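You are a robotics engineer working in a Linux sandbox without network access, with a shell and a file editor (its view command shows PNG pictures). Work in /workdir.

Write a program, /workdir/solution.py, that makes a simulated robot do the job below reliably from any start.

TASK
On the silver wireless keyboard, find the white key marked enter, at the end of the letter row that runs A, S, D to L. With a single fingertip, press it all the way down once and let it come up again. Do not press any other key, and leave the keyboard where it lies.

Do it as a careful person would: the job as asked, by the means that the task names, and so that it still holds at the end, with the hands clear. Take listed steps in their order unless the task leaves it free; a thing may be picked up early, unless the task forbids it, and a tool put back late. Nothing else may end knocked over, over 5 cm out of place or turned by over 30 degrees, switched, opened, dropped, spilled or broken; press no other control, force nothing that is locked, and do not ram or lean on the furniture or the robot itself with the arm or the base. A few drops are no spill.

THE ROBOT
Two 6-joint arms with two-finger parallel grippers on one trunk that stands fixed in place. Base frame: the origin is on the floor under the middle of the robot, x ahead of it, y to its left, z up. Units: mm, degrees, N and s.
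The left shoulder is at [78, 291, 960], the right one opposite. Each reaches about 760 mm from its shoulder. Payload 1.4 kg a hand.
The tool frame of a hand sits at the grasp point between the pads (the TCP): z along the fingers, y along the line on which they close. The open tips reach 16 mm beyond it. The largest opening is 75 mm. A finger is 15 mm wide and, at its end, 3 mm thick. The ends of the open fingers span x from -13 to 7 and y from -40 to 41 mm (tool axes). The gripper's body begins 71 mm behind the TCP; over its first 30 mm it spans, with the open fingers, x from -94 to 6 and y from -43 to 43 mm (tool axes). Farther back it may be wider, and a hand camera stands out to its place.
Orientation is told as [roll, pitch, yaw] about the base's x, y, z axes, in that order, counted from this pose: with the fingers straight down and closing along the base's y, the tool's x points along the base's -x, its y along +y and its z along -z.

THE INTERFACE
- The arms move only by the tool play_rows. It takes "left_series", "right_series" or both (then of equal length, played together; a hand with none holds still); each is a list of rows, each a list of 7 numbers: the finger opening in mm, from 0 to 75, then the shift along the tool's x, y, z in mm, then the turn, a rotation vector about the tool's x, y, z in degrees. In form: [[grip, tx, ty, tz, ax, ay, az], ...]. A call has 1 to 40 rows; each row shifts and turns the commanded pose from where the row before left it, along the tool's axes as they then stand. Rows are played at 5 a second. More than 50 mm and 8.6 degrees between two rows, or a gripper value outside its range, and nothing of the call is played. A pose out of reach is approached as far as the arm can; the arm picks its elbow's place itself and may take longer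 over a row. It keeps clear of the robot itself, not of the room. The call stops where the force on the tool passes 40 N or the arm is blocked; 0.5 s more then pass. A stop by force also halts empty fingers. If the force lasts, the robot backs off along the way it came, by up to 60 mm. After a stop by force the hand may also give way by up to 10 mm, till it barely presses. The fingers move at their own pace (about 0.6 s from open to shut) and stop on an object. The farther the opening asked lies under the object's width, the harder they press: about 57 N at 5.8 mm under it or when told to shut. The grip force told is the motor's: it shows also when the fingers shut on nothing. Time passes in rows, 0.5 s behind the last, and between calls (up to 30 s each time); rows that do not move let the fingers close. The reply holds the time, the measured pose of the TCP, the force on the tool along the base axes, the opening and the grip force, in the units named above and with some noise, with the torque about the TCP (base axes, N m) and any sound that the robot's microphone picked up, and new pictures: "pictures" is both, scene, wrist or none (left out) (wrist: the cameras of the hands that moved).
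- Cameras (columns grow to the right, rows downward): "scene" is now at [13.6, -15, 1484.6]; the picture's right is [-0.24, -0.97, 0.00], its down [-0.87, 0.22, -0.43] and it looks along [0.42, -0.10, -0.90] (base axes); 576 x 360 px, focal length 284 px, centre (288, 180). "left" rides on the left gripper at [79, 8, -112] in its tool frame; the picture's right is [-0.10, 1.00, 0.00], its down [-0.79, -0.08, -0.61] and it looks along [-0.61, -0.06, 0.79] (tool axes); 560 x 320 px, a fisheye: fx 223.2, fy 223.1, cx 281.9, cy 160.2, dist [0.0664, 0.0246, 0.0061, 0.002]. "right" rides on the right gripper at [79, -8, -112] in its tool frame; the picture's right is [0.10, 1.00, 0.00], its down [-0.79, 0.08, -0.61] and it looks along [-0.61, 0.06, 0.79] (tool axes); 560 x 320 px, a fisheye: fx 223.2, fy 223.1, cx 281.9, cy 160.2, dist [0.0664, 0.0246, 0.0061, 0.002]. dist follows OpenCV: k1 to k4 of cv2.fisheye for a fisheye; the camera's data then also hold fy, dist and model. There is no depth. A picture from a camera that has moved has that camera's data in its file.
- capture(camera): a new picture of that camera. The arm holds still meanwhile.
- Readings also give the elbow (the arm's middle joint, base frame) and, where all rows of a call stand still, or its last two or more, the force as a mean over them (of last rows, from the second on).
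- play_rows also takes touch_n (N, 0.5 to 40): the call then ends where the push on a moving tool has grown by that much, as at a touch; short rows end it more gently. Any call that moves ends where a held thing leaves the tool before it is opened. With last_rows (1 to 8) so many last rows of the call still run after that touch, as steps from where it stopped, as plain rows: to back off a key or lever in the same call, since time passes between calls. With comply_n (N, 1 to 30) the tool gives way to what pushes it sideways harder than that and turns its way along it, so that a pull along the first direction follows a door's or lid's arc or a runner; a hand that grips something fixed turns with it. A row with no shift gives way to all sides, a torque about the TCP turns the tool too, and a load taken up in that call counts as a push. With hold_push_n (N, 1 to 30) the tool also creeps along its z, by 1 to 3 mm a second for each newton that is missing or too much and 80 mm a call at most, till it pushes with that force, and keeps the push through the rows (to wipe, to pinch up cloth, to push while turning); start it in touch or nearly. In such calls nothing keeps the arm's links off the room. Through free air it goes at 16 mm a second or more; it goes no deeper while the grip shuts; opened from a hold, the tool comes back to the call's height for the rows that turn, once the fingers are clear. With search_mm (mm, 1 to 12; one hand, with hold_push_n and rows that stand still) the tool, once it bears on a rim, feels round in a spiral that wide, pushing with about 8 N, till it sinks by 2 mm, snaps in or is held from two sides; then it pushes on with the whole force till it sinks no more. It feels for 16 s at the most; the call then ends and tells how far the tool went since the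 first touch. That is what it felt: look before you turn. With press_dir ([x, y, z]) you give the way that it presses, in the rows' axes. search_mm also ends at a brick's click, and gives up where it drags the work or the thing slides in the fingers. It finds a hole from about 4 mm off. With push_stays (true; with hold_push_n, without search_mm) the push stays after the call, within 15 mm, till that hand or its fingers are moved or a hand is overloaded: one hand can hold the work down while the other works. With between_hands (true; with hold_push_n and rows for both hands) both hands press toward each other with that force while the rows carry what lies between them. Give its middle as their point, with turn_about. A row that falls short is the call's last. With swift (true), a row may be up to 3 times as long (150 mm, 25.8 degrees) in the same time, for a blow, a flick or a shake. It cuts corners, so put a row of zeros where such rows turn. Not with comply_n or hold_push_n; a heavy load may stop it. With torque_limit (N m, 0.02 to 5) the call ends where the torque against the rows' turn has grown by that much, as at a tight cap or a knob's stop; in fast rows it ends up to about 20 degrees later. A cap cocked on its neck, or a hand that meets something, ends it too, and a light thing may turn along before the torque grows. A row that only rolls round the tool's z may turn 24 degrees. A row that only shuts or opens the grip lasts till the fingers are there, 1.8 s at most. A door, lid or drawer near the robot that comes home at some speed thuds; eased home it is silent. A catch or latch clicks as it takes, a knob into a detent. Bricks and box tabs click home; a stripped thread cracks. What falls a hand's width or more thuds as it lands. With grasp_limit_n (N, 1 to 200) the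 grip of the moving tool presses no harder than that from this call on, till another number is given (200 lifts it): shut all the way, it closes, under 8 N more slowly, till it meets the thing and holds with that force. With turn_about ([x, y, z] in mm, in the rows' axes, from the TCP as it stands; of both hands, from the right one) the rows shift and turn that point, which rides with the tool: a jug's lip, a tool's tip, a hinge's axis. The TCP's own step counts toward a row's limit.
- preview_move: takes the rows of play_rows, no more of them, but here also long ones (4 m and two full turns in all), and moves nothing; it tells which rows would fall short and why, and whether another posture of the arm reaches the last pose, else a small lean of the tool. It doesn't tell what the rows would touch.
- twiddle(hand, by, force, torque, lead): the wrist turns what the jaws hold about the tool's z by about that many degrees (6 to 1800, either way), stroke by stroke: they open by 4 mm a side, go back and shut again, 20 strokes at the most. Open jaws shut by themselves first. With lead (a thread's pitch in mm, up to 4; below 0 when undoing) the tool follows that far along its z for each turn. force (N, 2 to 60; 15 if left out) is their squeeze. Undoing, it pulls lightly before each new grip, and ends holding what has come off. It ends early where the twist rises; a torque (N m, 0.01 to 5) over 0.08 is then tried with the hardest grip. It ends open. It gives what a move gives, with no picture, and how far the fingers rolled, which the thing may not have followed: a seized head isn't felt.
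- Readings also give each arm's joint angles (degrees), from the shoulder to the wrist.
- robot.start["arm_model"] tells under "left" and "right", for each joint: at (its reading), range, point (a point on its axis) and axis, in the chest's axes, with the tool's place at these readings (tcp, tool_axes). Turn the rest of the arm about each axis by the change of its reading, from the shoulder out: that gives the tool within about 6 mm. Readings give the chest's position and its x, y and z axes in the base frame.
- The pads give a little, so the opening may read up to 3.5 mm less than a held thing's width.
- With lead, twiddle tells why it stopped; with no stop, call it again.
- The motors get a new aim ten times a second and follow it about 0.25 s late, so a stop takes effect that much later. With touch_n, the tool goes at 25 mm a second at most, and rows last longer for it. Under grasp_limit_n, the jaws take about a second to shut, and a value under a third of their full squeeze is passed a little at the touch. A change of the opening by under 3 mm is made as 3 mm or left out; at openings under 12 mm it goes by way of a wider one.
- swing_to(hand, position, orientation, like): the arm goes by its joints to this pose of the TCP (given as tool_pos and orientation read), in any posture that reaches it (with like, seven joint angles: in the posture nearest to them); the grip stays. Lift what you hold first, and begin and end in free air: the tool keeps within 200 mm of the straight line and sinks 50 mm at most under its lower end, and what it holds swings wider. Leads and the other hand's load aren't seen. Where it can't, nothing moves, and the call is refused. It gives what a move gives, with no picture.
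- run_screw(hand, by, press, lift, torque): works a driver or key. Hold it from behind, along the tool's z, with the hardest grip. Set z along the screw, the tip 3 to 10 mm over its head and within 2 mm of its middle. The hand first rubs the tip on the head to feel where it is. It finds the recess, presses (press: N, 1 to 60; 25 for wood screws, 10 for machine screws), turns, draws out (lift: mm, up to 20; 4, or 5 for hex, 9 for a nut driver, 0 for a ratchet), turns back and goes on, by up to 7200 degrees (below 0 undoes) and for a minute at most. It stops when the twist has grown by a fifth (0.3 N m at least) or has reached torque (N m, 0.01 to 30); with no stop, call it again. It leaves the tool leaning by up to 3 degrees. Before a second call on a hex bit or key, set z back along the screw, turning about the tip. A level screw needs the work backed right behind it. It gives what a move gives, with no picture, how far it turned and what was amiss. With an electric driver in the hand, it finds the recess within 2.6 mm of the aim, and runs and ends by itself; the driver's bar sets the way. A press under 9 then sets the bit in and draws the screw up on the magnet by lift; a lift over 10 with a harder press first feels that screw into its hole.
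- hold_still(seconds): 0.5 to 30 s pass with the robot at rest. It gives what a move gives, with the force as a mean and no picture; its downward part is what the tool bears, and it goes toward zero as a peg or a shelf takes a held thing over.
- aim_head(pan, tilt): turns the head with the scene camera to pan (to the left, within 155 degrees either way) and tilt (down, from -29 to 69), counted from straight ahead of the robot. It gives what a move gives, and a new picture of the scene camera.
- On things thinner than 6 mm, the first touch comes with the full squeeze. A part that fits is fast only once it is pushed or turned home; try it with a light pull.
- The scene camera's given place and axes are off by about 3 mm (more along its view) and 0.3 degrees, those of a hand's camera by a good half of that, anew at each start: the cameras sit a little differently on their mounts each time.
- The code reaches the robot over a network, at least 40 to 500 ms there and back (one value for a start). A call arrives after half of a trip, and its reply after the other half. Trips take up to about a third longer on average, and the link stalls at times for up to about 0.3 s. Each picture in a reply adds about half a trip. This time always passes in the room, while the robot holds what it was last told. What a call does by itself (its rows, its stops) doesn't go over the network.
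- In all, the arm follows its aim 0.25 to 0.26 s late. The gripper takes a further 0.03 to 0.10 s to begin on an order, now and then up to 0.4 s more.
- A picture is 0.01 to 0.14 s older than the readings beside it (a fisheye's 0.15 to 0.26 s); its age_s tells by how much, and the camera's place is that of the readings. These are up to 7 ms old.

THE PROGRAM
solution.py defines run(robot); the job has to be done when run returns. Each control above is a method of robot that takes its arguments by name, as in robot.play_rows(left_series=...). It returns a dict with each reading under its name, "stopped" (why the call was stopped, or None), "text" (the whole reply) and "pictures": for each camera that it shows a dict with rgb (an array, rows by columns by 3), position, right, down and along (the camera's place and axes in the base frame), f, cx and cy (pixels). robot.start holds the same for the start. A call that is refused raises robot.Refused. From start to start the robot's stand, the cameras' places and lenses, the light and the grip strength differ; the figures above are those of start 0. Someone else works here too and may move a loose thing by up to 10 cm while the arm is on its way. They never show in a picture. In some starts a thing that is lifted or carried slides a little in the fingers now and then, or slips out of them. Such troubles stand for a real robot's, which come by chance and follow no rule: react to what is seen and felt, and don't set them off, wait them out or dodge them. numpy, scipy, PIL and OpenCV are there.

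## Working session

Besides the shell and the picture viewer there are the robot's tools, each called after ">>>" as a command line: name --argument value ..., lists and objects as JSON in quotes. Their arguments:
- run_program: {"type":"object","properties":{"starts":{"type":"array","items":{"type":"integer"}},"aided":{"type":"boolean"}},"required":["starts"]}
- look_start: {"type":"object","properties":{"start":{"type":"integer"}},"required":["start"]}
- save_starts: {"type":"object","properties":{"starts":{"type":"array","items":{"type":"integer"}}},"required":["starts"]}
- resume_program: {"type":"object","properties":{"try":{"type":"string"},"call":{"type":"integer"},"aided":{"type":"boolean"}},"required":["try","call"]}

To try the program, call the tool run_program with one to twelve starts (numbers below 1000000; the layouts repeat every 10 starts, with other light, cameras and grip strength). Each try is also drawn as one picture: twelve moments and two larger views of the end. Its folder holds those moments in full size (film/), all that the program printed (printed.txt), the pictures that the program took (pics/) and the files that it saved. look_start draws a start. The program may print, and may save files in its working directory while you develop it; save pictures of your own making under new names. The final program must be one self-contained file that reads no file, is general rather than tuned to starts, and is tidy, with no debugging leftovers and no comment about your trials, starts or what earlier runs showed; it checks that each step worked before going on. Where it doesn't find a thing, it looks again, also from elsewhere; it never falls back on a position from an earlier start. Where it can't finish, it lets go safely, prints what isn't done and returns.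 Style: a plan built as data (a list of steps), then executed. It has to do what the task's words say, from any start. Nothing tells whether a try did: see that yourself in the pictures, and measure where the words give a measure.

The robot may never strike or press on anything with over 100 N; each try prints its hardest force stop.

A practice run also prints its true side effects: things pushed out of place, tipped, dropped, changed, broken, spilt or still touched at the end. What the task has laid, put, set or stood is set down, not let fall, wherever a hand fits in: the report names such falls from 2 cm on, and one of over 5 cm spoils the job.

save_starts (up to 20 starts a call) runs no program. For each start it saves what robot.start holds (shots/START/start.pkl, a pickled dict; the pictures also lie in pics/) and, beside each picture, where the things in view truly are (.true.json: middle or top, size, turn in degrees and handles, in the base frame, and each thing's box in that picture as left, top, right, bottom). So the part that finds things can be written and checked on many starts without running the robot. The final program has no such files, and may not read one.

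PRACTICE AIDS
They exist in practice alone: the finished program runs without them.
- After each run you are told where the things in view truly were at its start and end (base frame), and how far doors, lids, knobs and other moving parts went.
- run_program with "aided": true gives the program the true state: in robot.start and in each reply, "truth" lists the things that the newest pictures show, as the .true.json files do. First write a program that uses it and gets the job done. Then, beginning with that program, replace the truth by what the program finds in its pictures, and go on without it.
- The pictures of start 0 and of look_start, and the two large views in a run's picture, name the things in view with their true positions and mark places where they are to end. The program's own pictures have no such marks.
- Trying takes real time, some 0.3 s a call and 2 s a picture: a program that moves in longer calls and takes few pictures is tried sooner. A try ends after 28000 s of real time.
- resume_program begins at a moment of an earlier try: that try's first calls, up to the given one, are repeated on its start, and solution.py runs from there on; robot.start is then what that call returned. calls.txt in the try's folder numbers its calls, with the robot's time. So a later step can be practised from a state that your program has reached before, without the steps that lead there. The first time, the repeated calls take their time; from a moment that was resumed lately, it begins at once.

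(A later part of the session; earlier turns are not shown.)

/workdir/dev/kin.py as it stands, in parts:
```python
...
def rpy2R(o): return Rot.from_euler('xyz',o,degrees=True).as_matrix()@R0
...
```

View /workdir/m1.png

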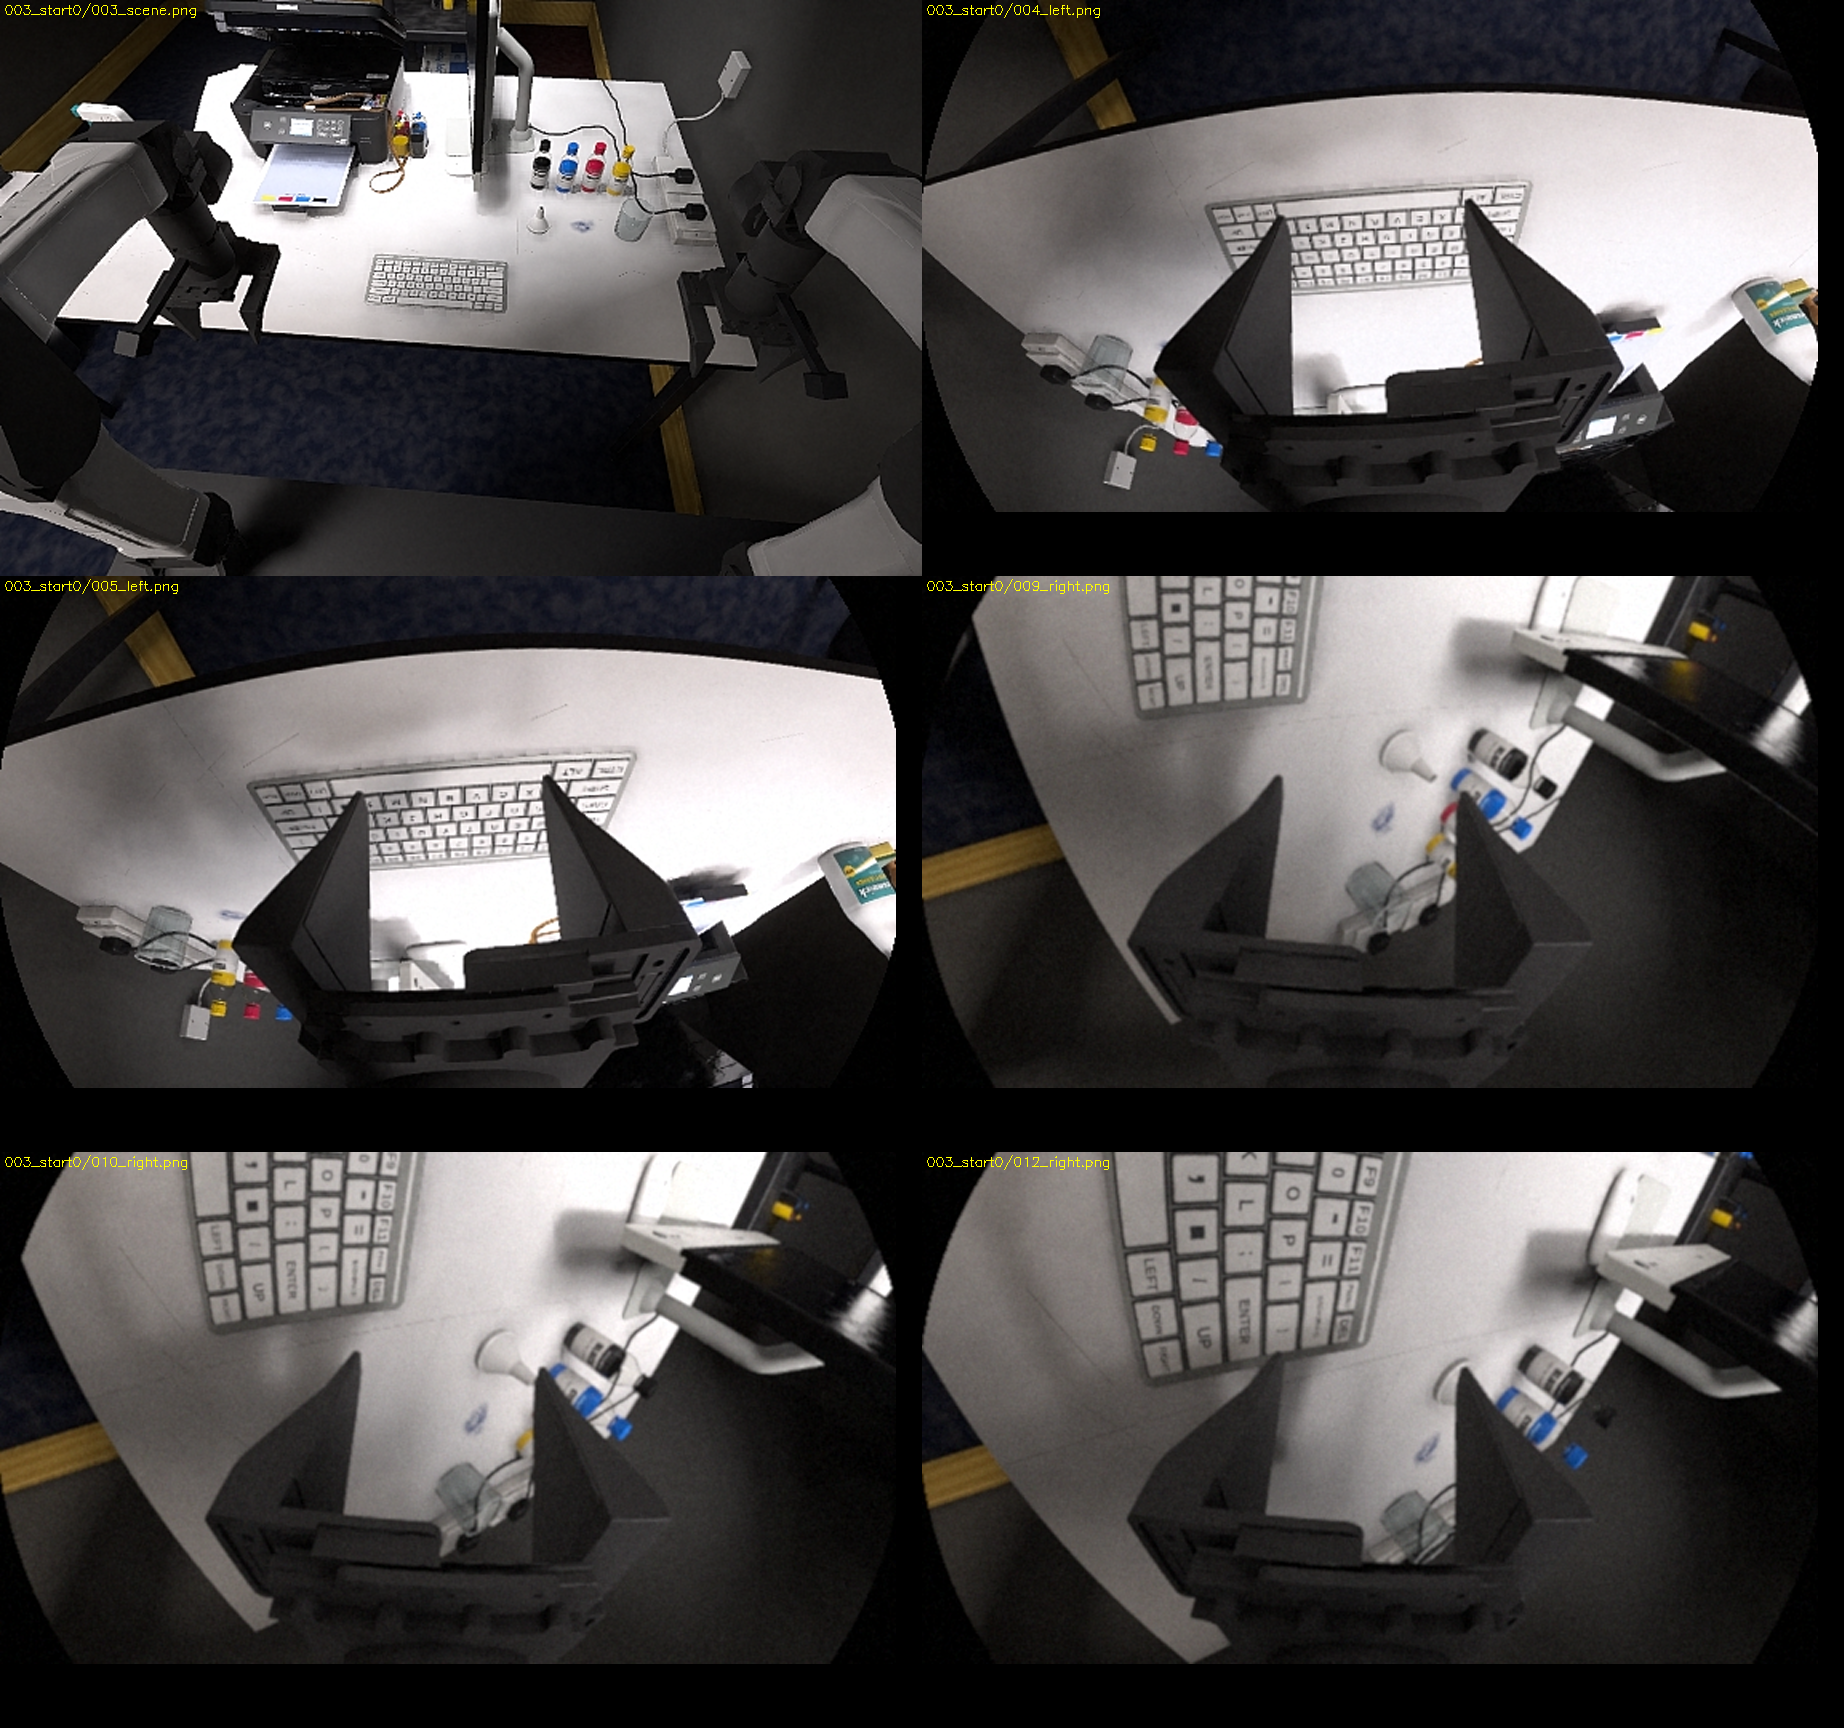

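View /workdir/m2.png

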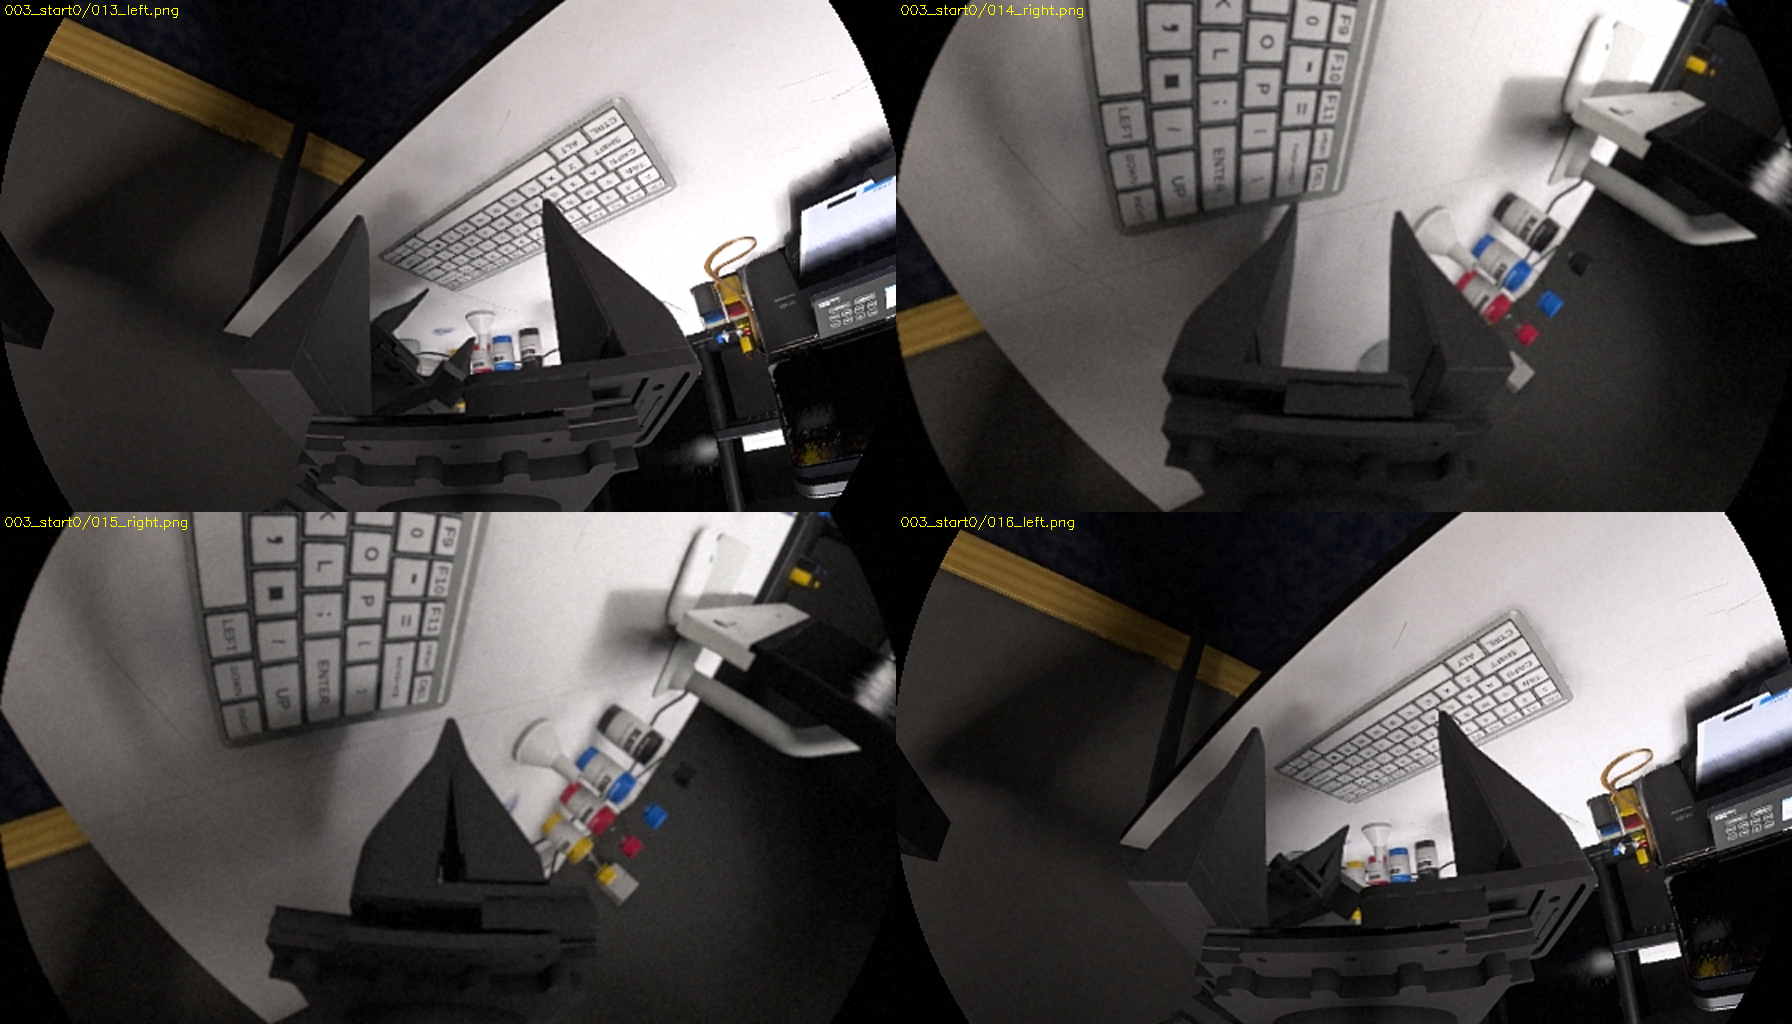

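```bash
cd /workdir; python3 -c "
import cv2, numpy as np
a=cv2.imread('runs/003_start0/pics/012_right.png')[0:170,100:360]
b=cv2.imread('runs/003_start0/pics/013_left.png')[50:220,190:450]
cv2.imwrite('m1.png', np.vstack([cv2.resize(i,None,fx=5.5,fy=5.5,interpolation=cv2.INTER_CUBIC) for i in (a,b)]))
import pickle
L=pickle.load(open('runs/003_start0/log.pkl','rb'))
T={}
for tag,r in L:
    for t in r.get('truth',[]): T[t['name']]=t['handles'][0]
for n,h in sorted(T.items(),key=lambda x:(x[1][0],-x[1][1])): print(n,h)
print(L[-1][1].keys())
"
```

```text
control key [539.0, 222.0, 748.0]
alt key [539.0, 193.0, 748.0]
space key [539.0, 100.0, 748.0]
back arrow key [539.0, 12.0, 748.0]
down arrow key [539.0, -7.0, 748.0]
forward arrow key [539.0, -27.0, 748.0]
shift key [558.0, 214.0, 749.0]
letter z key [558.0, 183.0, 749.0]
letter x key [558.0, 163.0, 749.0]
letter c key [558.0, 144.0, 749.0]
letter v key [558.0, 124.0, 749.0]
letter b key [558.0, 105.0, 749.0]
letter n key [558.0, 85.0, 749.0]
letter m key [558.0, 66.0, 749.0]
comma key [558.0, 46.0, 749.0]
slash key [558.0, 7.0, 749.0]
up arrow key [558.0, -20.0, 749.0]
caps key [577.0, 219.0, 751.0]
letter a key [577.0, 193.0, 751.0]
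letter s key [577.0, 173.0, 751.0]
letter d key [577.0, 154.0, 751.0]
letter f key [577.0, 134.0, 751.0]
letter g key [577.0, 115.0, 751.0]
letter h key [577.0, 95.0, 751.0]
letter j key [577.0, 76.0, 751.0]
letter k key [577.0, 56.0, 751.0]
letter l key [577.0, 37.0, 751.0]
semicolon key [577.0, 17.0, 751.0]
enter key [577.0, -15.0, 751.0]
tab key [595.0, 222.0, 752.0]
letter q key [595.0, 197.0, 752.0]
letter w key [595.0, 178.0, 752.0]
letter o key [595.0, 41.0, 752.0]
letter p key [595.0, 22.0, 752.0]
open bracket key [595.0, 2.0, 752.0]
close bracket key [595.0, -22.0, 752.0]
number one key [614.0, 227.0, 753.0]
dash key [614.0, 32.0, 753.0]
equals key [614.0, 12.0, 753.0]
backspace key [614.0, -17.0, 753.0]
function ten key [629.0, 32.0, 755.0]
function eleven key [629.0, 12.0, 755.0]
print key [629.0, -7.0, 755.0]
delete key [629.0, -27.0, 755.0]
dict_keys(['stopped', 'text', 't', 'left_tool_pos', 'left_orientation', 'left_wrist_force', 'left_mean force', 'left_wrist_torque', 'left_opening', 'left_finger_force', 'left_joint angles', 'left_elbow', 'right_tool_pos', 'right_orientation', 'right_wrist_force', 'right_mean force', 'right_wrist_torque', 'right_opening', 'right_finger_force', 'right_joint angles', 'right_elbow', "right joints allow a turn about the tool's z of", 'chest position', 'chest axes', 'head pan, tilt', 'truth', 'pictures'])
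```

View /workdir/m1.png

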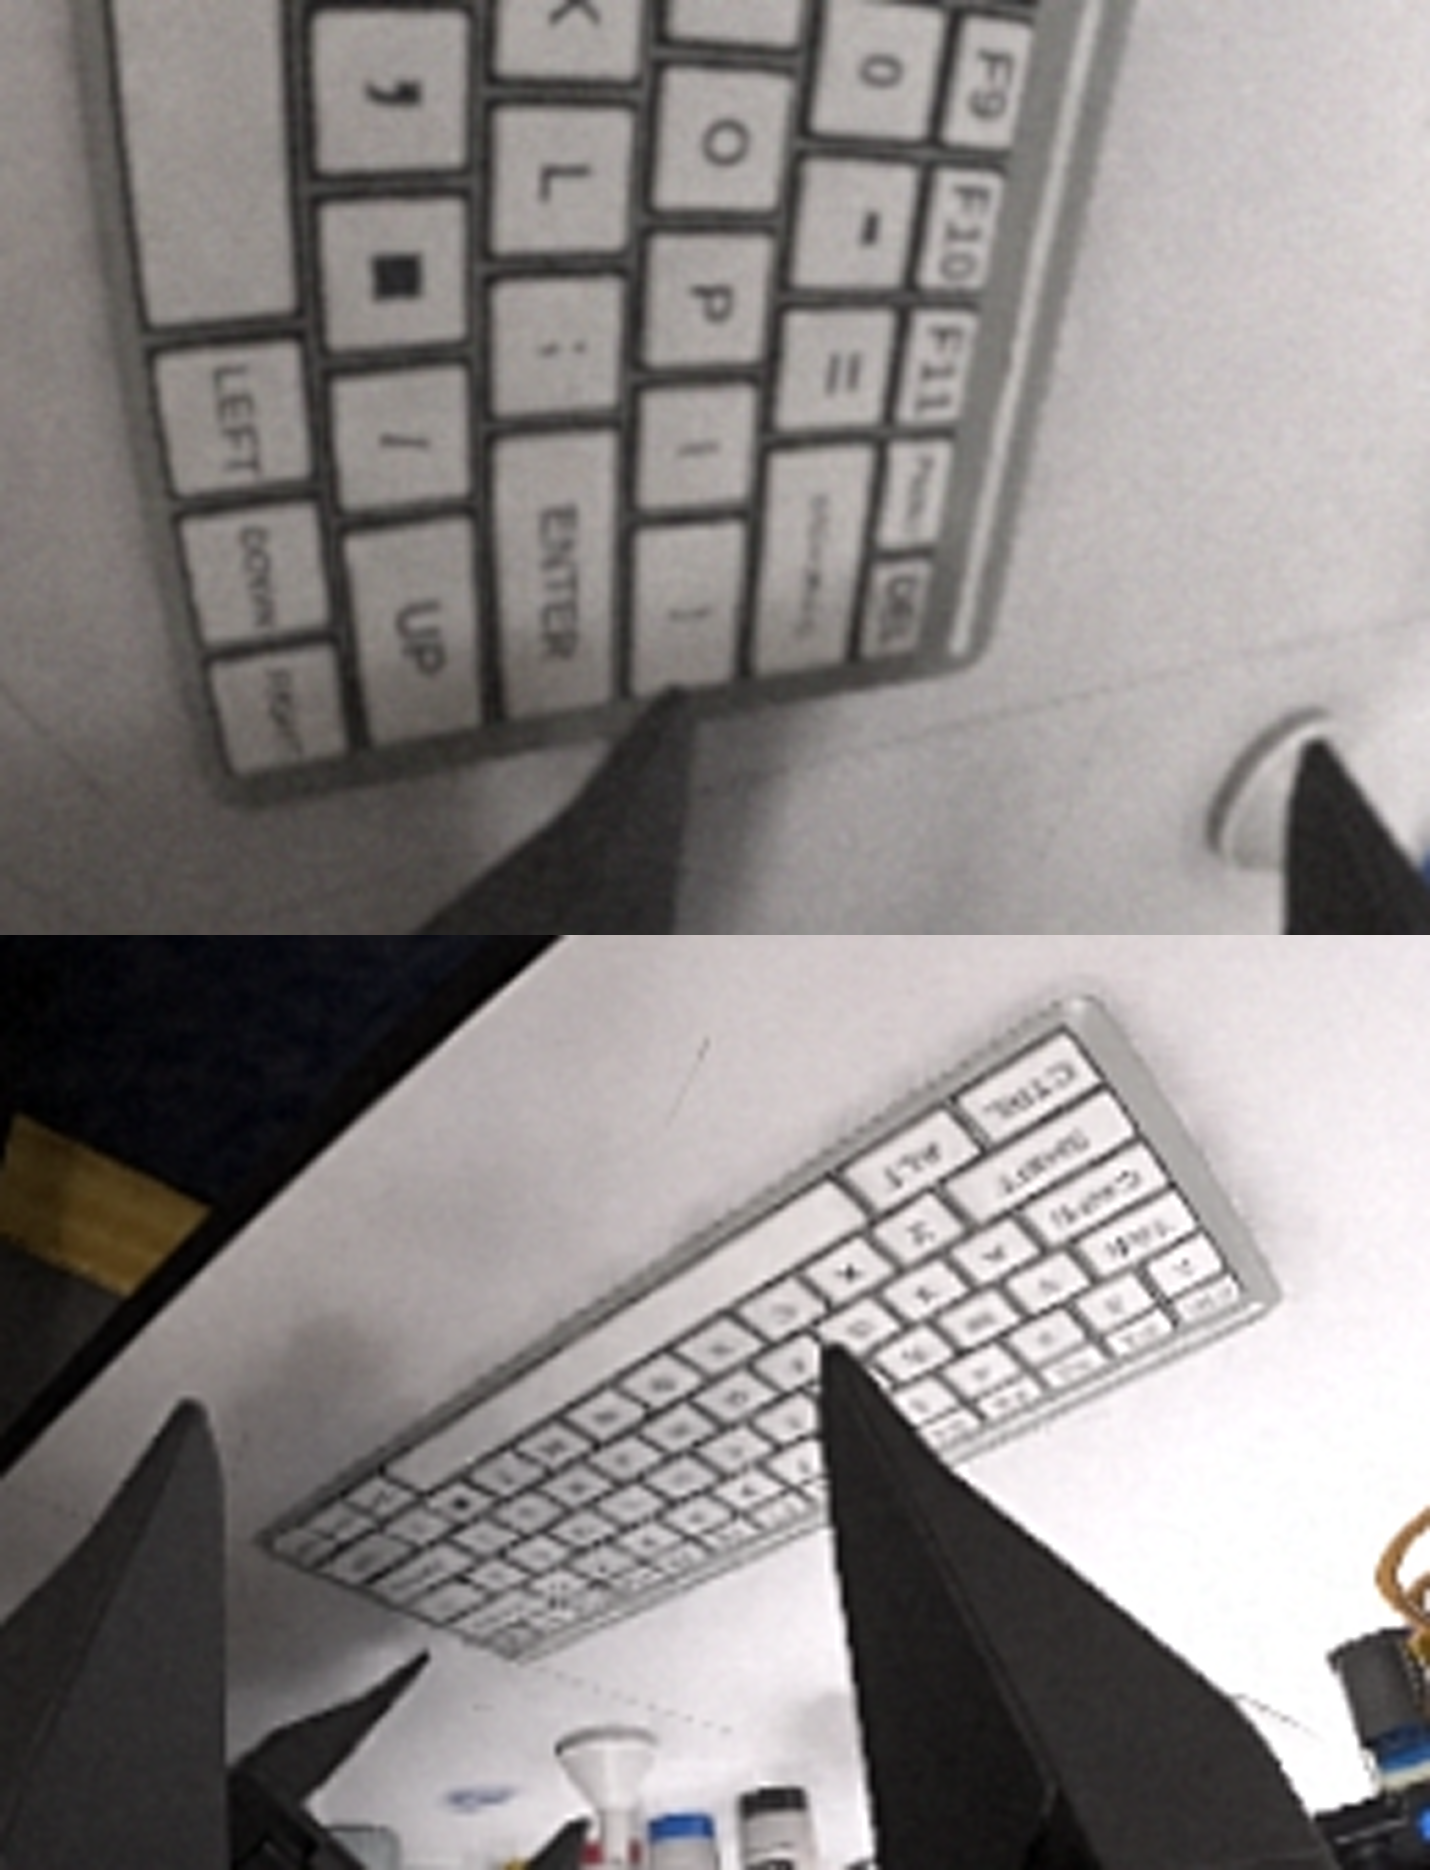

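```bash
cd /workdir; cat > dev/vis.py <<'EOF'
import cv2
import numpy as np
from scipy.ndimage import gaussian_filter1d, map_coordinates
from scipy.optimize import least_squares
from scipy.spatial.transform import Rotation

PITCH, ROW_PITCH, GAP, SLOPE = 19.5, 18.75, 3.0, 4.0
ROWS = [(1.0, [1.5, 1.5, 8, 1, 1, 1]),
        (1.0, [2.25] + [1] * 10 + [1.75]),
        (1.0, [1.75] + [1] * 10 + [2.25]),
        (1.0, [1.5] + [1] * 11 + [1.5]),
        (1.0, [1] * 12 + [2]),
        (0.6, [1] * 14)]

def turn(axes, angles):
    return Rotation.from_euler(axes, angles, degrees=True).as_matrix()

def key_cells():
    cells, v = [], -2.5 * ROW_PITCH
    for depth, widths in ROWS:
        edges = (np.cumsum([0] + widths) - (14 - 2.25 / 2)) * PITCH
        cells += [(a, b, v, v + depth * ROW_PITCH) for a, b in zip(edges, edges[1:])]
        v += depth * ROW_PITCH
    return np.array(cells)
CELLS = key_cells()
LOW, HIGH = CELLS[:, [0, 2]].min(0), CELLS[:, [1, 3]].max(0)

def gap_pieces():
    pieces = [(u0, (v0 + v1) / 2, 1, 0) for u0, _, v0, v1 in CELLS if u0 > LOW[0] + 1]
    for v in np.unique(CELLS[:, 2])[1:]:
        pieces += [(u, v, 0, 1) for u in np.arange(LOW[0] + 9, HIGH[0] - 6, 12)]
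    p = np.array(pieces); z = np.zeros(len(p))
    return np.c_[p[:, :2], z], np.c_[p[:, 2:], z]
GAP_AT, GAP_ACROSS = gap_pieces()

class Pose:
    def __init__(self, origin, axes):
        self.origin, self.axes = np.asarray(origin, float), axes
    def out(self, p):
        return np.asarray(p) @ self.axes.T + self.origin
    def into(self, p):
        return (np.asarray(p) - self.origin) @ self.axes
    def moved(self, shift, rotvec=(0, 0, 0)):
        return Pose(self.out(shift), self.axes @ Rotation.from_rotvec(rotvec, degrees=True).as_matrix())

class View:
    def __init__(self, pic):
        self.pic = pic
        axes = Rotation.from_matrix(np.c_[pic['right'], pic['down'], pic['along']]).as_matrix()
        self.pose = Pose(pic['position'], axes)
        self.grey = pic['rgb'].astype(np.float32).mean(2)
        self.fisheye = pic.get('model') == 'fisheye'
    def pixels(self, points):
        x, y, z = np.moveaxis(self.pose.into(points), -1, 0)
        pic = self.pic
        if self.fisheye:
            r = np.hypot(x, y) + 1e-9
            a = np.arctan2(r, z)
            k = a * np.polyval([*pic['dist'][::-1], 1], a * a) / r
        else:
            k = 1 / np.maximum(z, 1e-3)
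        return np.stack([pic['cx'] + pic['f'] * k * x, pic['cy'] + pic.get('fy', pic['f']) * k * y], -1)
    def sample(self, points):
        px = self.pixels(points)
        return map_coordinates(self.grey, [px[..., 1], px[..., 0]], order=1, cval=np.nan)

def grid(low, high, step):
    u, v = np.meshgrid(np.arange(low[0], high[0], step), np.arange(low[1], high[1], step))
    return np.stack([u, v, 0 * u], -1)

def blur(im, s):
    return cv2.GaussianBlur(im.astype(np.float32), (0, 0), s)

def detail(grey, step):
    ok = np.isfinite(grey)
    im = np.log(np.where(ok, grey, 0) + 20) * ok
    w = blur(ok, 5 / step) + 1e-6
    d = (im - blur(im, 5 / step) / w) * ok
    d = blur(d, 1.0 / step)
    return d / np.sqrt(blur(d * d, 8 / step) + 0.02 ** 2)

def template(yaw, step):
    mid = (LOW + HIGH) / 2
    fine = 0.5
    pts = grid(LOW - 15, HIGH + 15, fine)
    u, v = pts[0, :, 0], pts[:, 0, 1]
    im = np.full(pts.shape[:2], 0.8, np.float32)
    im[np.ix_((v > LOW[1] - 4) & (v < HIGH[1] + 6), (u > LOW[0] - 6) & (u < HIGH[0] + 6))] = 0.55
    for u0, u1, v0, v1 in CELLS:
        im[np.ix_((v >= v0 - 0.5) & (v <= v1 + 0.5), (u >= u0 - 0.5) & (u <= u1 + 0.5))] = 0
    for u0, u1, v0, v1 in CELLS:
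        im[np.ix_((v > v0 + GAP / 2) & (v < v1 - GAP / 2), (u > u0 + GAP / 2) & (u < u1 - GAP / 2))] = 1
    im = blur(im, 1.5 / fine) - blur(im, 5 / fine)
    return im, LOW - 15, fine
_T = template(0, 2)
_cache = {}
def turned(yaw, step):
    if (yaw, step) not in _cache:
        im, low, fine = _T
        R = turn('z', yaw)
        corners = np.array([[u, v, 0] for u in (LOW[0] - 10, HIGH[0] + 10) for v in (LOW[1] - 10, HIGH[1] + 10)]) @ R.T
        lo = corners.min(0)[:2]
        p = (grid(lo, corners.max(0), step) @ R)[..., :2]
        t = map_coordinates(im, [(p[..., 1] - low[1]) / fine, (p[..., 0] - low[0]) / fine], order=1)
        _cache[yaw, step] = (t / np.linalg.norm(t)).astype(np.float32), lo
    return _cache[yaw, step]

def search(view, plane, reach, yaws, heights, step=2.0):
    """best placements of the pattern on planes parallel to `plane`"""
    found = []
    low = np.array([-reach[0] + LOW[0] - 30, -reach[1] - 230.]); high = np.array([reach[0] + 80, reach[1] + 230.])
    ray = plane.origin - view.pose.origin
    for h in heights:
        layer = Pose(plane.origin + ray * h / (ray @ plane.axes[:, 2]), plane.axes)
        d = detail(view.sample(layer.out(grid(low, high, step))), step)
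        for yaw in yaws:
            t, lo = turned(yaw, step)
            s = cv2.matchTemplate(d, t, cv2.TM_CCORR)
            _, best, _, at = cv2.minMaxLoc(s)
            found.append((best, layer.moved([*(low + np.array(at) * step - lo), 0], [0, 0, yaw])))
    return sorted(found, key=lambda f: -f[0])

def find_gaps(view, board, span):
    s = np.arange(-span - 4, span + 4.01, 0.25)
    along = np.cross(GAP_ACROSS, [0, 0, 1])
    pts = GAP_AT[:, None, None] + s[:, None, None] * GAP_ACROSS[:, None, None] + np.linspace(-4, 4, 9)[:, None] * along[:, None, None]
    prof = gaussian_filter1d(view.sample(board.out(pts)).mean(2), 3, axis=1)
    seen = np.isfinite(prof).all(1)
    prof = np.nan_to_num(prof)
    mid = prof[:, 16:-16]
    side = np.minimum(prof[:, 4:-28], prof[:, 28:-4])
    depth = (side - mid)
    dip = (prof[:, 4:-28] + prof[:, 28:-4]) / 2 - mid
    dip = np.where(depth > 0, dip, 0)
    i = np.argmax(dip, 1); n = np.arange(len(i))
    ok = seen & (i > 0) & (i < mid.shape[1] - 1) & (depth[n, i] > 2 + 0.03 * side[n, i])
    return GAP_AT + s[16:-16][i, None] * GAP_ACROSS, ok, seen

def refine(view, board, spans=(5, 4, 3, 2.5, 2.5), tilt_weight=0.1):
    first = board
    for span in spans:
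        pts, ok, seen = find_gaps(view, board, span)
        if ok.sum() < 15:
            return board, 0, 0, 9
        rays = board.out(pts[ok]) - view.pose.origin
        def miss(x):
            b = board.moved(x[:3], x[3:])
            o, d = b.into(view.pose.origin), rays @ b.axes
            hit = o - d * o[2] / d[:, 2:]
            e = ((hit - GAP_AT[ok]) * GAP_ACROSS[ok]).sum(1)
            return np.r_[e, tilt_weight * np.degrees(b.axes[:, :2].T @ first.axes[:, 2])]
        fit = least_squares(miss, np.zeros(6), loss='cauchy', f_scale=span / 6)
        board = board.moved(fit.x[:3], fit.x[3:])
    e = np.abs(fit.fun[:-2])
    return board, int((e < 1).sum()), int(seen.sum()), float(np.median(e))

def draw(view, board, sc=3):
    im = cv2.resize(view.pic['rgb'][..., ::-1].copy(), None, fx=sc, fy=sc, interpolation=cv2.INTER_CUBIC)
    for u0, u1, v0, v1 in CELLS:
        t = np.linspace(0, 1, 8)[:, None]
        c = np.array([[u0, v0, 0], [u1, v0, 0], [u1, v1, 0], [u0, v1, 0], [u0, v0, 0]])
        p = np.vstack([a + t * (b - a) for a, b in zip(c, c[1:])])
        px = (view.pixels(board.out(p)) + 0.5) * sc - 0.5
        if np.abs(px).max() < 1e4:
            cv2.polylines(im, [np.round(px * 16).astype(np.int32)], True, (0, 0, 255) if u0 < 0 < u1 and v0 < 0 < v1 else (0, 255, 0), 1, cv2.LINE_AA, 4)
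    return im
EOF
cat > dev/t1.py <<'EOF'
import sys; sys.path.insert(0,'dev')
from vis import *
import pickle,time,json
np.set_printoptions(precision=1,suppress=True,linewidth=200)
FLAT=turn('z',-90)@turn('x',SLOPE)
for i in range(20):
    s=pickle.load(open(f'shots/{i}/start.pkl','rb'))
    tr=[t for t in json.load(open(f'shots/{i}/pics/000_scene.true.json'))['things'] if t['name']=='enter key'][0]['handles'][0]
    v=View(s['pictures']['scene']); t0=time.time()
    f=search(v,Pose([550,0,750],FLAT),(300,100),np.arange(-30,31,2.5),np.arange(-100,101,20))
    b=f[0][1]
    other=[x for x in f if np.linalg.norm(v.pixels(x[1].origin)-v.pixels(b.origin))>15]
    b2,n,m,e=refine(v,b,tilt_weight=5)
    print(i,round(f[0][0],1),other and round(other[0][0],1),b.origin-tr,b2.origin-tr,Rotation.from_matrix(b2.axes@FLAT.T).as_rotvec(degrees=True),n,m,round(e,2),round(time.time()-t0,1))
L=pickle.load(open('runs/003_start0/log.pkl','rb'))
ims=[]
for tag,r in L:
    for c,p in r.get('pictures',{}).items():
        v=View(p); t0=time.time()
        f=search(v,Pose([577,-15,751],FLAT),(60,0),np.arange(-10,11,2.5),np.arange(-20,21,5))
        b=f[0][1]
        b2,n,m,e=refine(v,b,tilt_weight=5 if c=='scene' else 0.1)
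        print(tag,c,round(f[0][0],1),b.origin,b2.origin,Rotation.from_matrix(b2.axes@FLAT.T).as_rotvec(degrees=True),n,m,round(e,2),round(time.time()-t0,1))
        if c!='scene' and tag in('survey2','hover130','hover30','side'): ims.append(draw(v,b2)[:700,400:1300])
cv2.imwrite('m1.png',np.vstack([np.hstack(ims[:2]),np.hstack(ims[2:4])]))
EOF
python3 dev/t1.py
```

```text
0 45.3 21.2 [-10.2   5.    0.2] [-4.9  6.3 -5.6] [-0.   0.   0.1] 120 174 0.28 0.9
1 22.9 20.8 [-5.3  0.8 17.1] [ 1.6 -0.1  8. ] [-0.   0.   0.2] 36 174 0.7 0.8
2 37.0 19.5 [-0.1  1.  -2.6] [ 1.3  1.9 -4.2] [ 0. -0. -0.] 61 174 0.75 0.8
3 50.0 24.5 [ 1.7 -3.   4.5] [ 2.9 -2.9  3.8] [-0.   0.   0.5] 86 174 0.7 0.9
4 30.9 18.5 [-13.8   0.2  20. ] [ 1.2  2.  -0.8] [ 0.   0.  -0.1] 81 174 0.28 0.9
5 37.0 26.8 [-4.1 -9.  -2.9] [-0.5 -9.1 -9.2] [ 0.   0.  -0.1] 81 174 0.28 0.9
6 36.2 24.2 [ 1.9  3.  -2.5] [ 0.2  3.  -1.1] [-0.  -0.   0.1] 85 174 0.5 0.9
7 25.7 24.7 [-4.3 -1.   4.1] [ 1.5 -0.1 -3. ] [ 0.  0. -0.] 63 174 0.29 0.8
8 27.7 23.2 [-10.5   0.3  20.2] [2.4 2.3 4.1] [ 0.   0.  -0.1] 70 174 0.23 0.8
9 25.4 17.8 [-6.1  7.  -3. ] [-9.9  7.4  1.2] [-0.   0.   0.2] 58 174 0.5 0.8
10 43.6 26.8 [ 1.8 13.   1. ] [ 3.5 13.2 -0.6] [0.  0.  0.2] 107 174 0.26 0.9
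11 36.4 32.2 [ 3.9  5.  -2.3] [ 2.7  5.9 -0.2] [-0.  -0.   0.1] 52 174 0.74 0.9
12 25.7 20.1 [ 3.9 -1.  -2.3] [ 6.1 -0.9 -6. ] [ 0.   0.  -0.1] 62 174 0.24 0.8
13 32.6 24.5 [-0.3  5.   4.4] [ 6.6  4.9 -4.5] [0. 0. 0.] 56 174 0.65 0.8
14 31.8 28.0 [  1.8 -79.    1. ] [ -3.1 -79.2   5.3] [ 0.   0.  -0.6] 52 174 0.8 1.0
15 23.8 19.6 [ 1.9 -5.  -2.5] [ 4.2 -5.9 -4.6] [-0.  0.  0.] 56 174 0.47 0.9
16 57.8 21.5 [-7.4  0.2 16.9] [1.1 1.6 4.3] [0.  0.  0.1] 140 174 0.25 0.9
17 33.8 22.3 [-16.3  -1.    3.2] [-8.4 -1.1 -6.1] [ 0.   0.  -0.1] 88 174 0.45 0.9
18 30.6 20.7 [-4.2 -3.   0.6] [ 0.6 -1.6 -7.7] [ 0.   0.  -0.2] 81 174 0.26 0.9
19 24.3 17.8 [-7.7  4.7 16.9] [-3.8  4.9 11.1] [ 0.   0.  -0.4] 40 174 0.61 0.8
scene scene 67.3 [567.9 -11.  750.4] [572.7 -10.  745.5] [-0.1  0.   0.3] 108 174 0.75 0.2
survey left 44.7 [575.9 -27.  750.9] [569.3 -25.8 755.6] [-1.9  0.1 -2.6] 129 174 0.23 0.2
survey2 left 41.6 [577.9 -25.  751.1] [569.6 -23.1 755.9] [-1.4 -0.1 -2.6] 129 174 0.23 0.2
hover130 scene 67.1 [567.9 -11.  750.4] [570.7 -10.6 747.7] [-0.   0.   0.3] 115 174 0.77 0.2
hover130 right 23.8 [577.8   1.7 766.1] [579.1   1.8 762.4] [ 2.1 -2.5  1.7] 46 46 0.01 0.2
hover80 scene 66.2 [567.9 -11.  750.4] [570.5 -10.6 747.8] [-0.   0.   0.2] 113 174 0.78 0.2
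hover80 right 25.8 [575.3   0.9 765.9] [576.5  -0.1 762.3] [ 2.1 -2.3  1.6] 53 53 0.02 0.1
hover50 scene 63.4 [567.9 -11.  750.4] [571.  -10.4 747.2] [-0.   0.   0.2] 110 174 0.76 0.2
hover50 right 24.7 [574.6  -2.  765.9] [575.2  -2.4 762.2] [ 2.3 -2.6  1.5] 54 54 0.01 0.2
hover30 scene 60.9 [567.9 -11.  750.4] [571.1 -10.4 747. ] [-0.   0.   0.2] 106 174 0.74 0.2
hover30 right 24.6 [571.9  -1.  765.7] [573.8  -2.6 762. ] [ 2.6 -2.7  1.7] 54 54 0.02 0.2
side left 50.3 [565.7 -21.1 760.2] [570.6 -25.8 757.7] [-1.1 -1.2 -2.9] 160 174 0.25 0.2
g40 scene 37.7 [567.9 -11.  750.4] [568.4 -10.5 750.1] [ 0.   0.  -0.3] 70 174 0.65 0.2
g40 right 24.0 [571.9  -1.  765.7] [574.   -2.8 762. ] [ 2.4 -2.7  1.7] 54 54 0.01 0.2
g0 scene 38.8 [567.9 -11.  750.4] [567.7 -10.7 751.1] [ 0.   0.  -0.2] 69 174 0.61 0.2
g0 right 24.2 [571.9  -1.  765.7] [574.   -2.9 761.9] [ 2.4 -2.7  1.7] 54 54 0.0 0.2
side0 left 51.0 [565.7 -21.1 760.2] [570.6 -25.7 757.8] [-1.1 -1.2 -2.9] 162 174 0.21 0.2
```

View /workdir/m1.png

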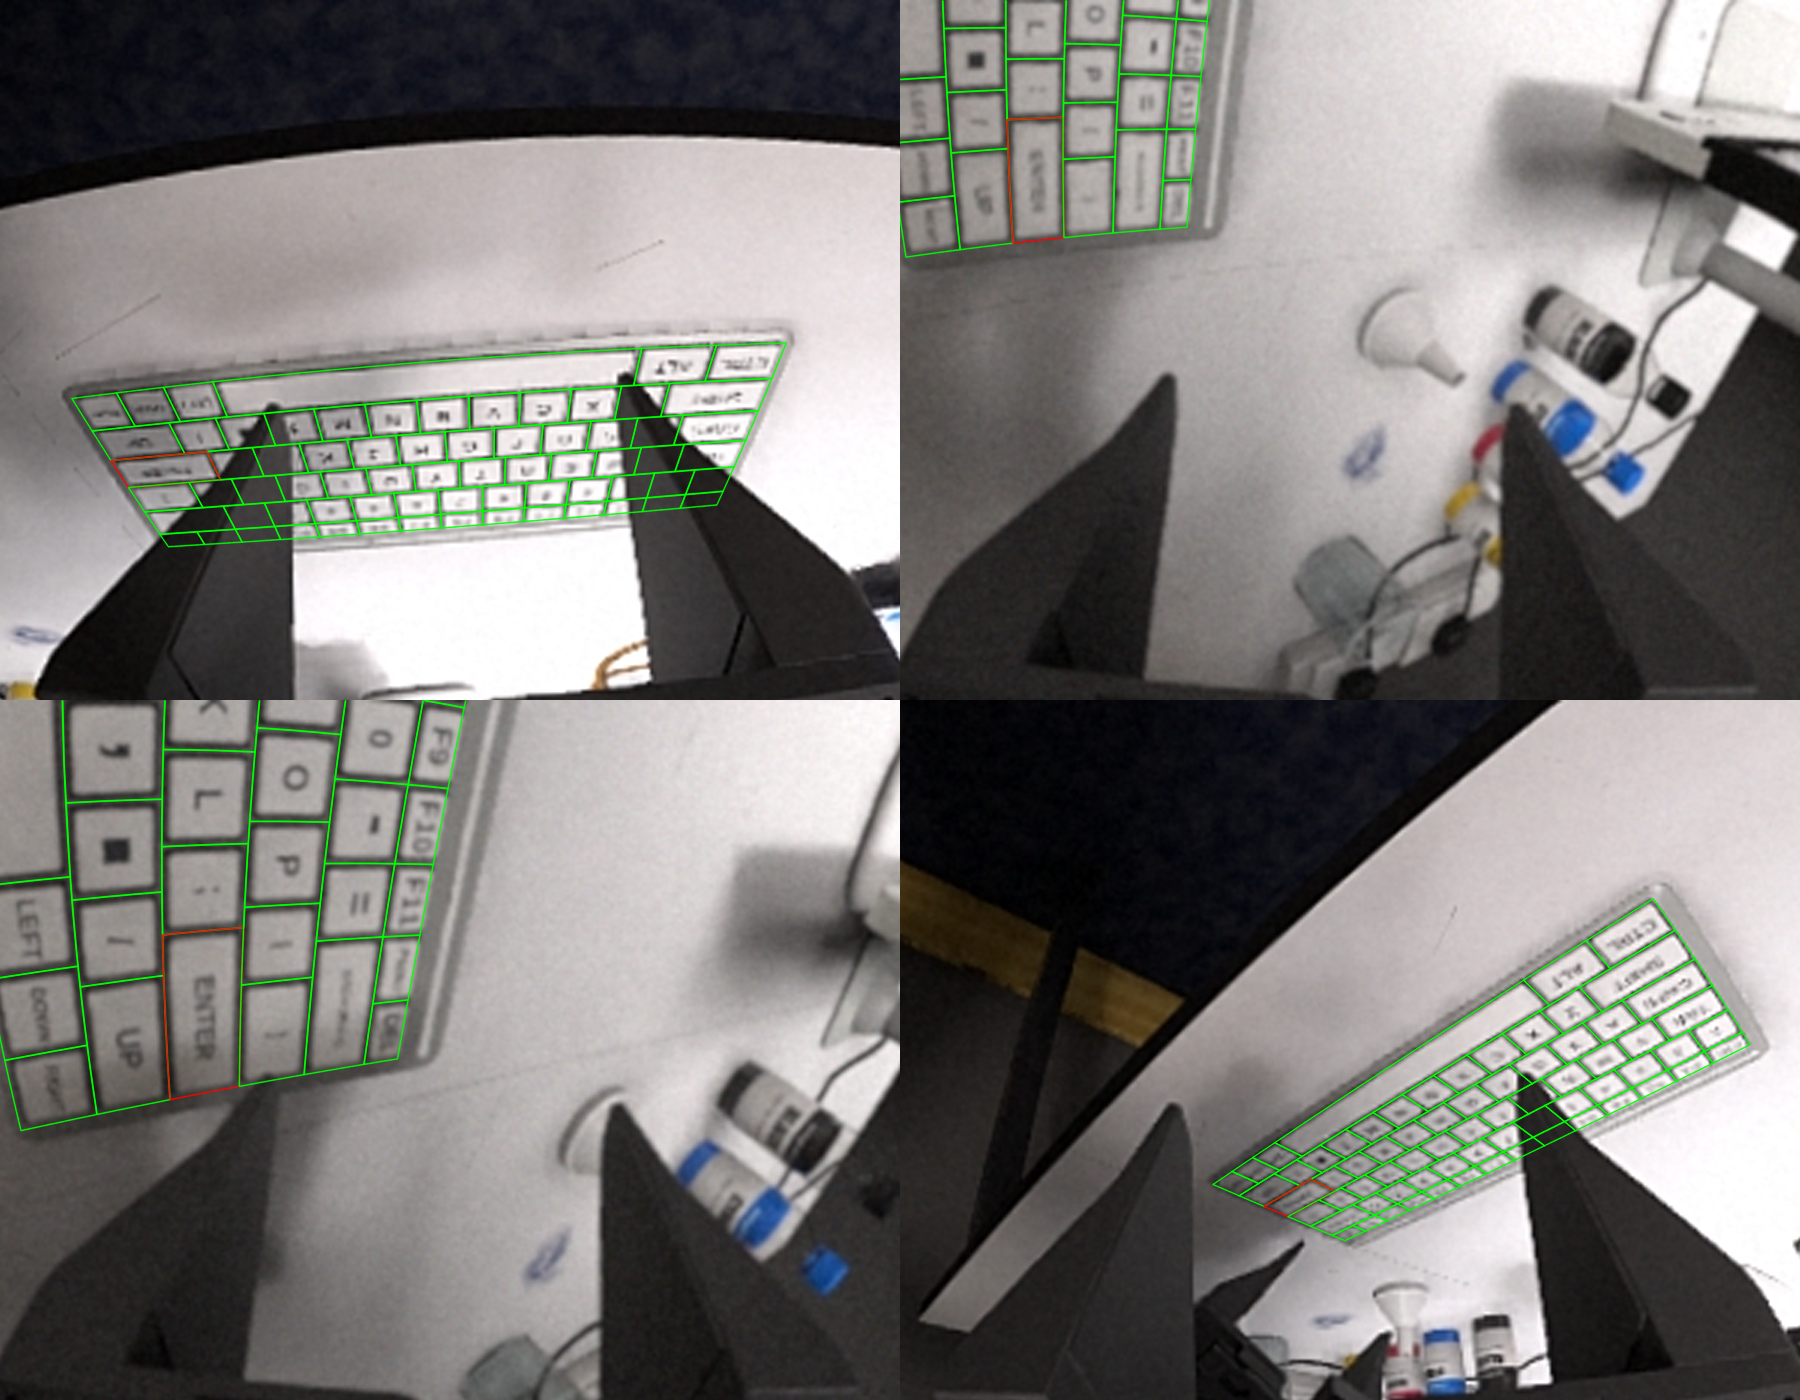

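```bash
cd /workdir; cat > dev/t2.py <<'EOF'
import sys; sys.path.insert(0,'dev')
from vis import *
from kin import rpy2R
import pickle
np.set_printoptions(precision=2,suppress=True,linewidth=200)
# resample pictures on the plane of the finger's inner face (tool y = const) and on tool x = const
def toolview(r,c):
    v=View(r['pictures'][c]); T=Pose(r[c+'_tool_pos'],rpy2R(r[c+'_orientation'])); return v,T
rows=[]
for i in range(8):
    s=pickle.load(open(f'shots/{i}/start.pkl','rb')); row=[]
    for c in ('left','right'):
        v,T=toolview(s,c)
        if i<2: print(c,T.into(v.pose.origin),(T.axes.T@v.pose.axes).T.ravel())
        for sg in (-1,1):
            # plane x=0, y across, z up
            y,z=np.meshgrid(np.arange(-25,25,1/8)+sg*38,np.arange(28,0,-1/8))
            g=v.sample(T.out(np.stack([0*y,y,z],-1)))
            im=cv2.cvtColor(np.clip(np.nan_to_num(g)*1.3,0,255).astype(np.uint8),cv2.COLOR_GRAY2BGR)
            cv2.drawMarker(im,(200,96),(0,0,255),cv2.MARKER_CROSS,16)
            row.append(im)
    rows.append(np.hstack(row))
cv2.imwrite('m1.png',np.vstack(rows))
EOF
python3 dev/t2.py
```

```text
left [  78.75    8.32 -112.14] [-0.1   1.   -0.   -0.79 -0.08 -0.61 -0.61 -0.06  0.79]
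right [  79.21   -8.22 -112.65] [ 0.1   1.   -0.   -0.79  0.08 -0.61 -0.61  0.06  0.79]
left [  79.45    7.2  -112.31] [-0.1   1.    0.   -0.79 -0.08 -0.61 -0.61 -0.06  0.79]
right [  78.59   -8.05 -112.53] [ 0.1   1.    0.   -0.79  0.08 -0.61 -0.61  0.06  0.79]
```

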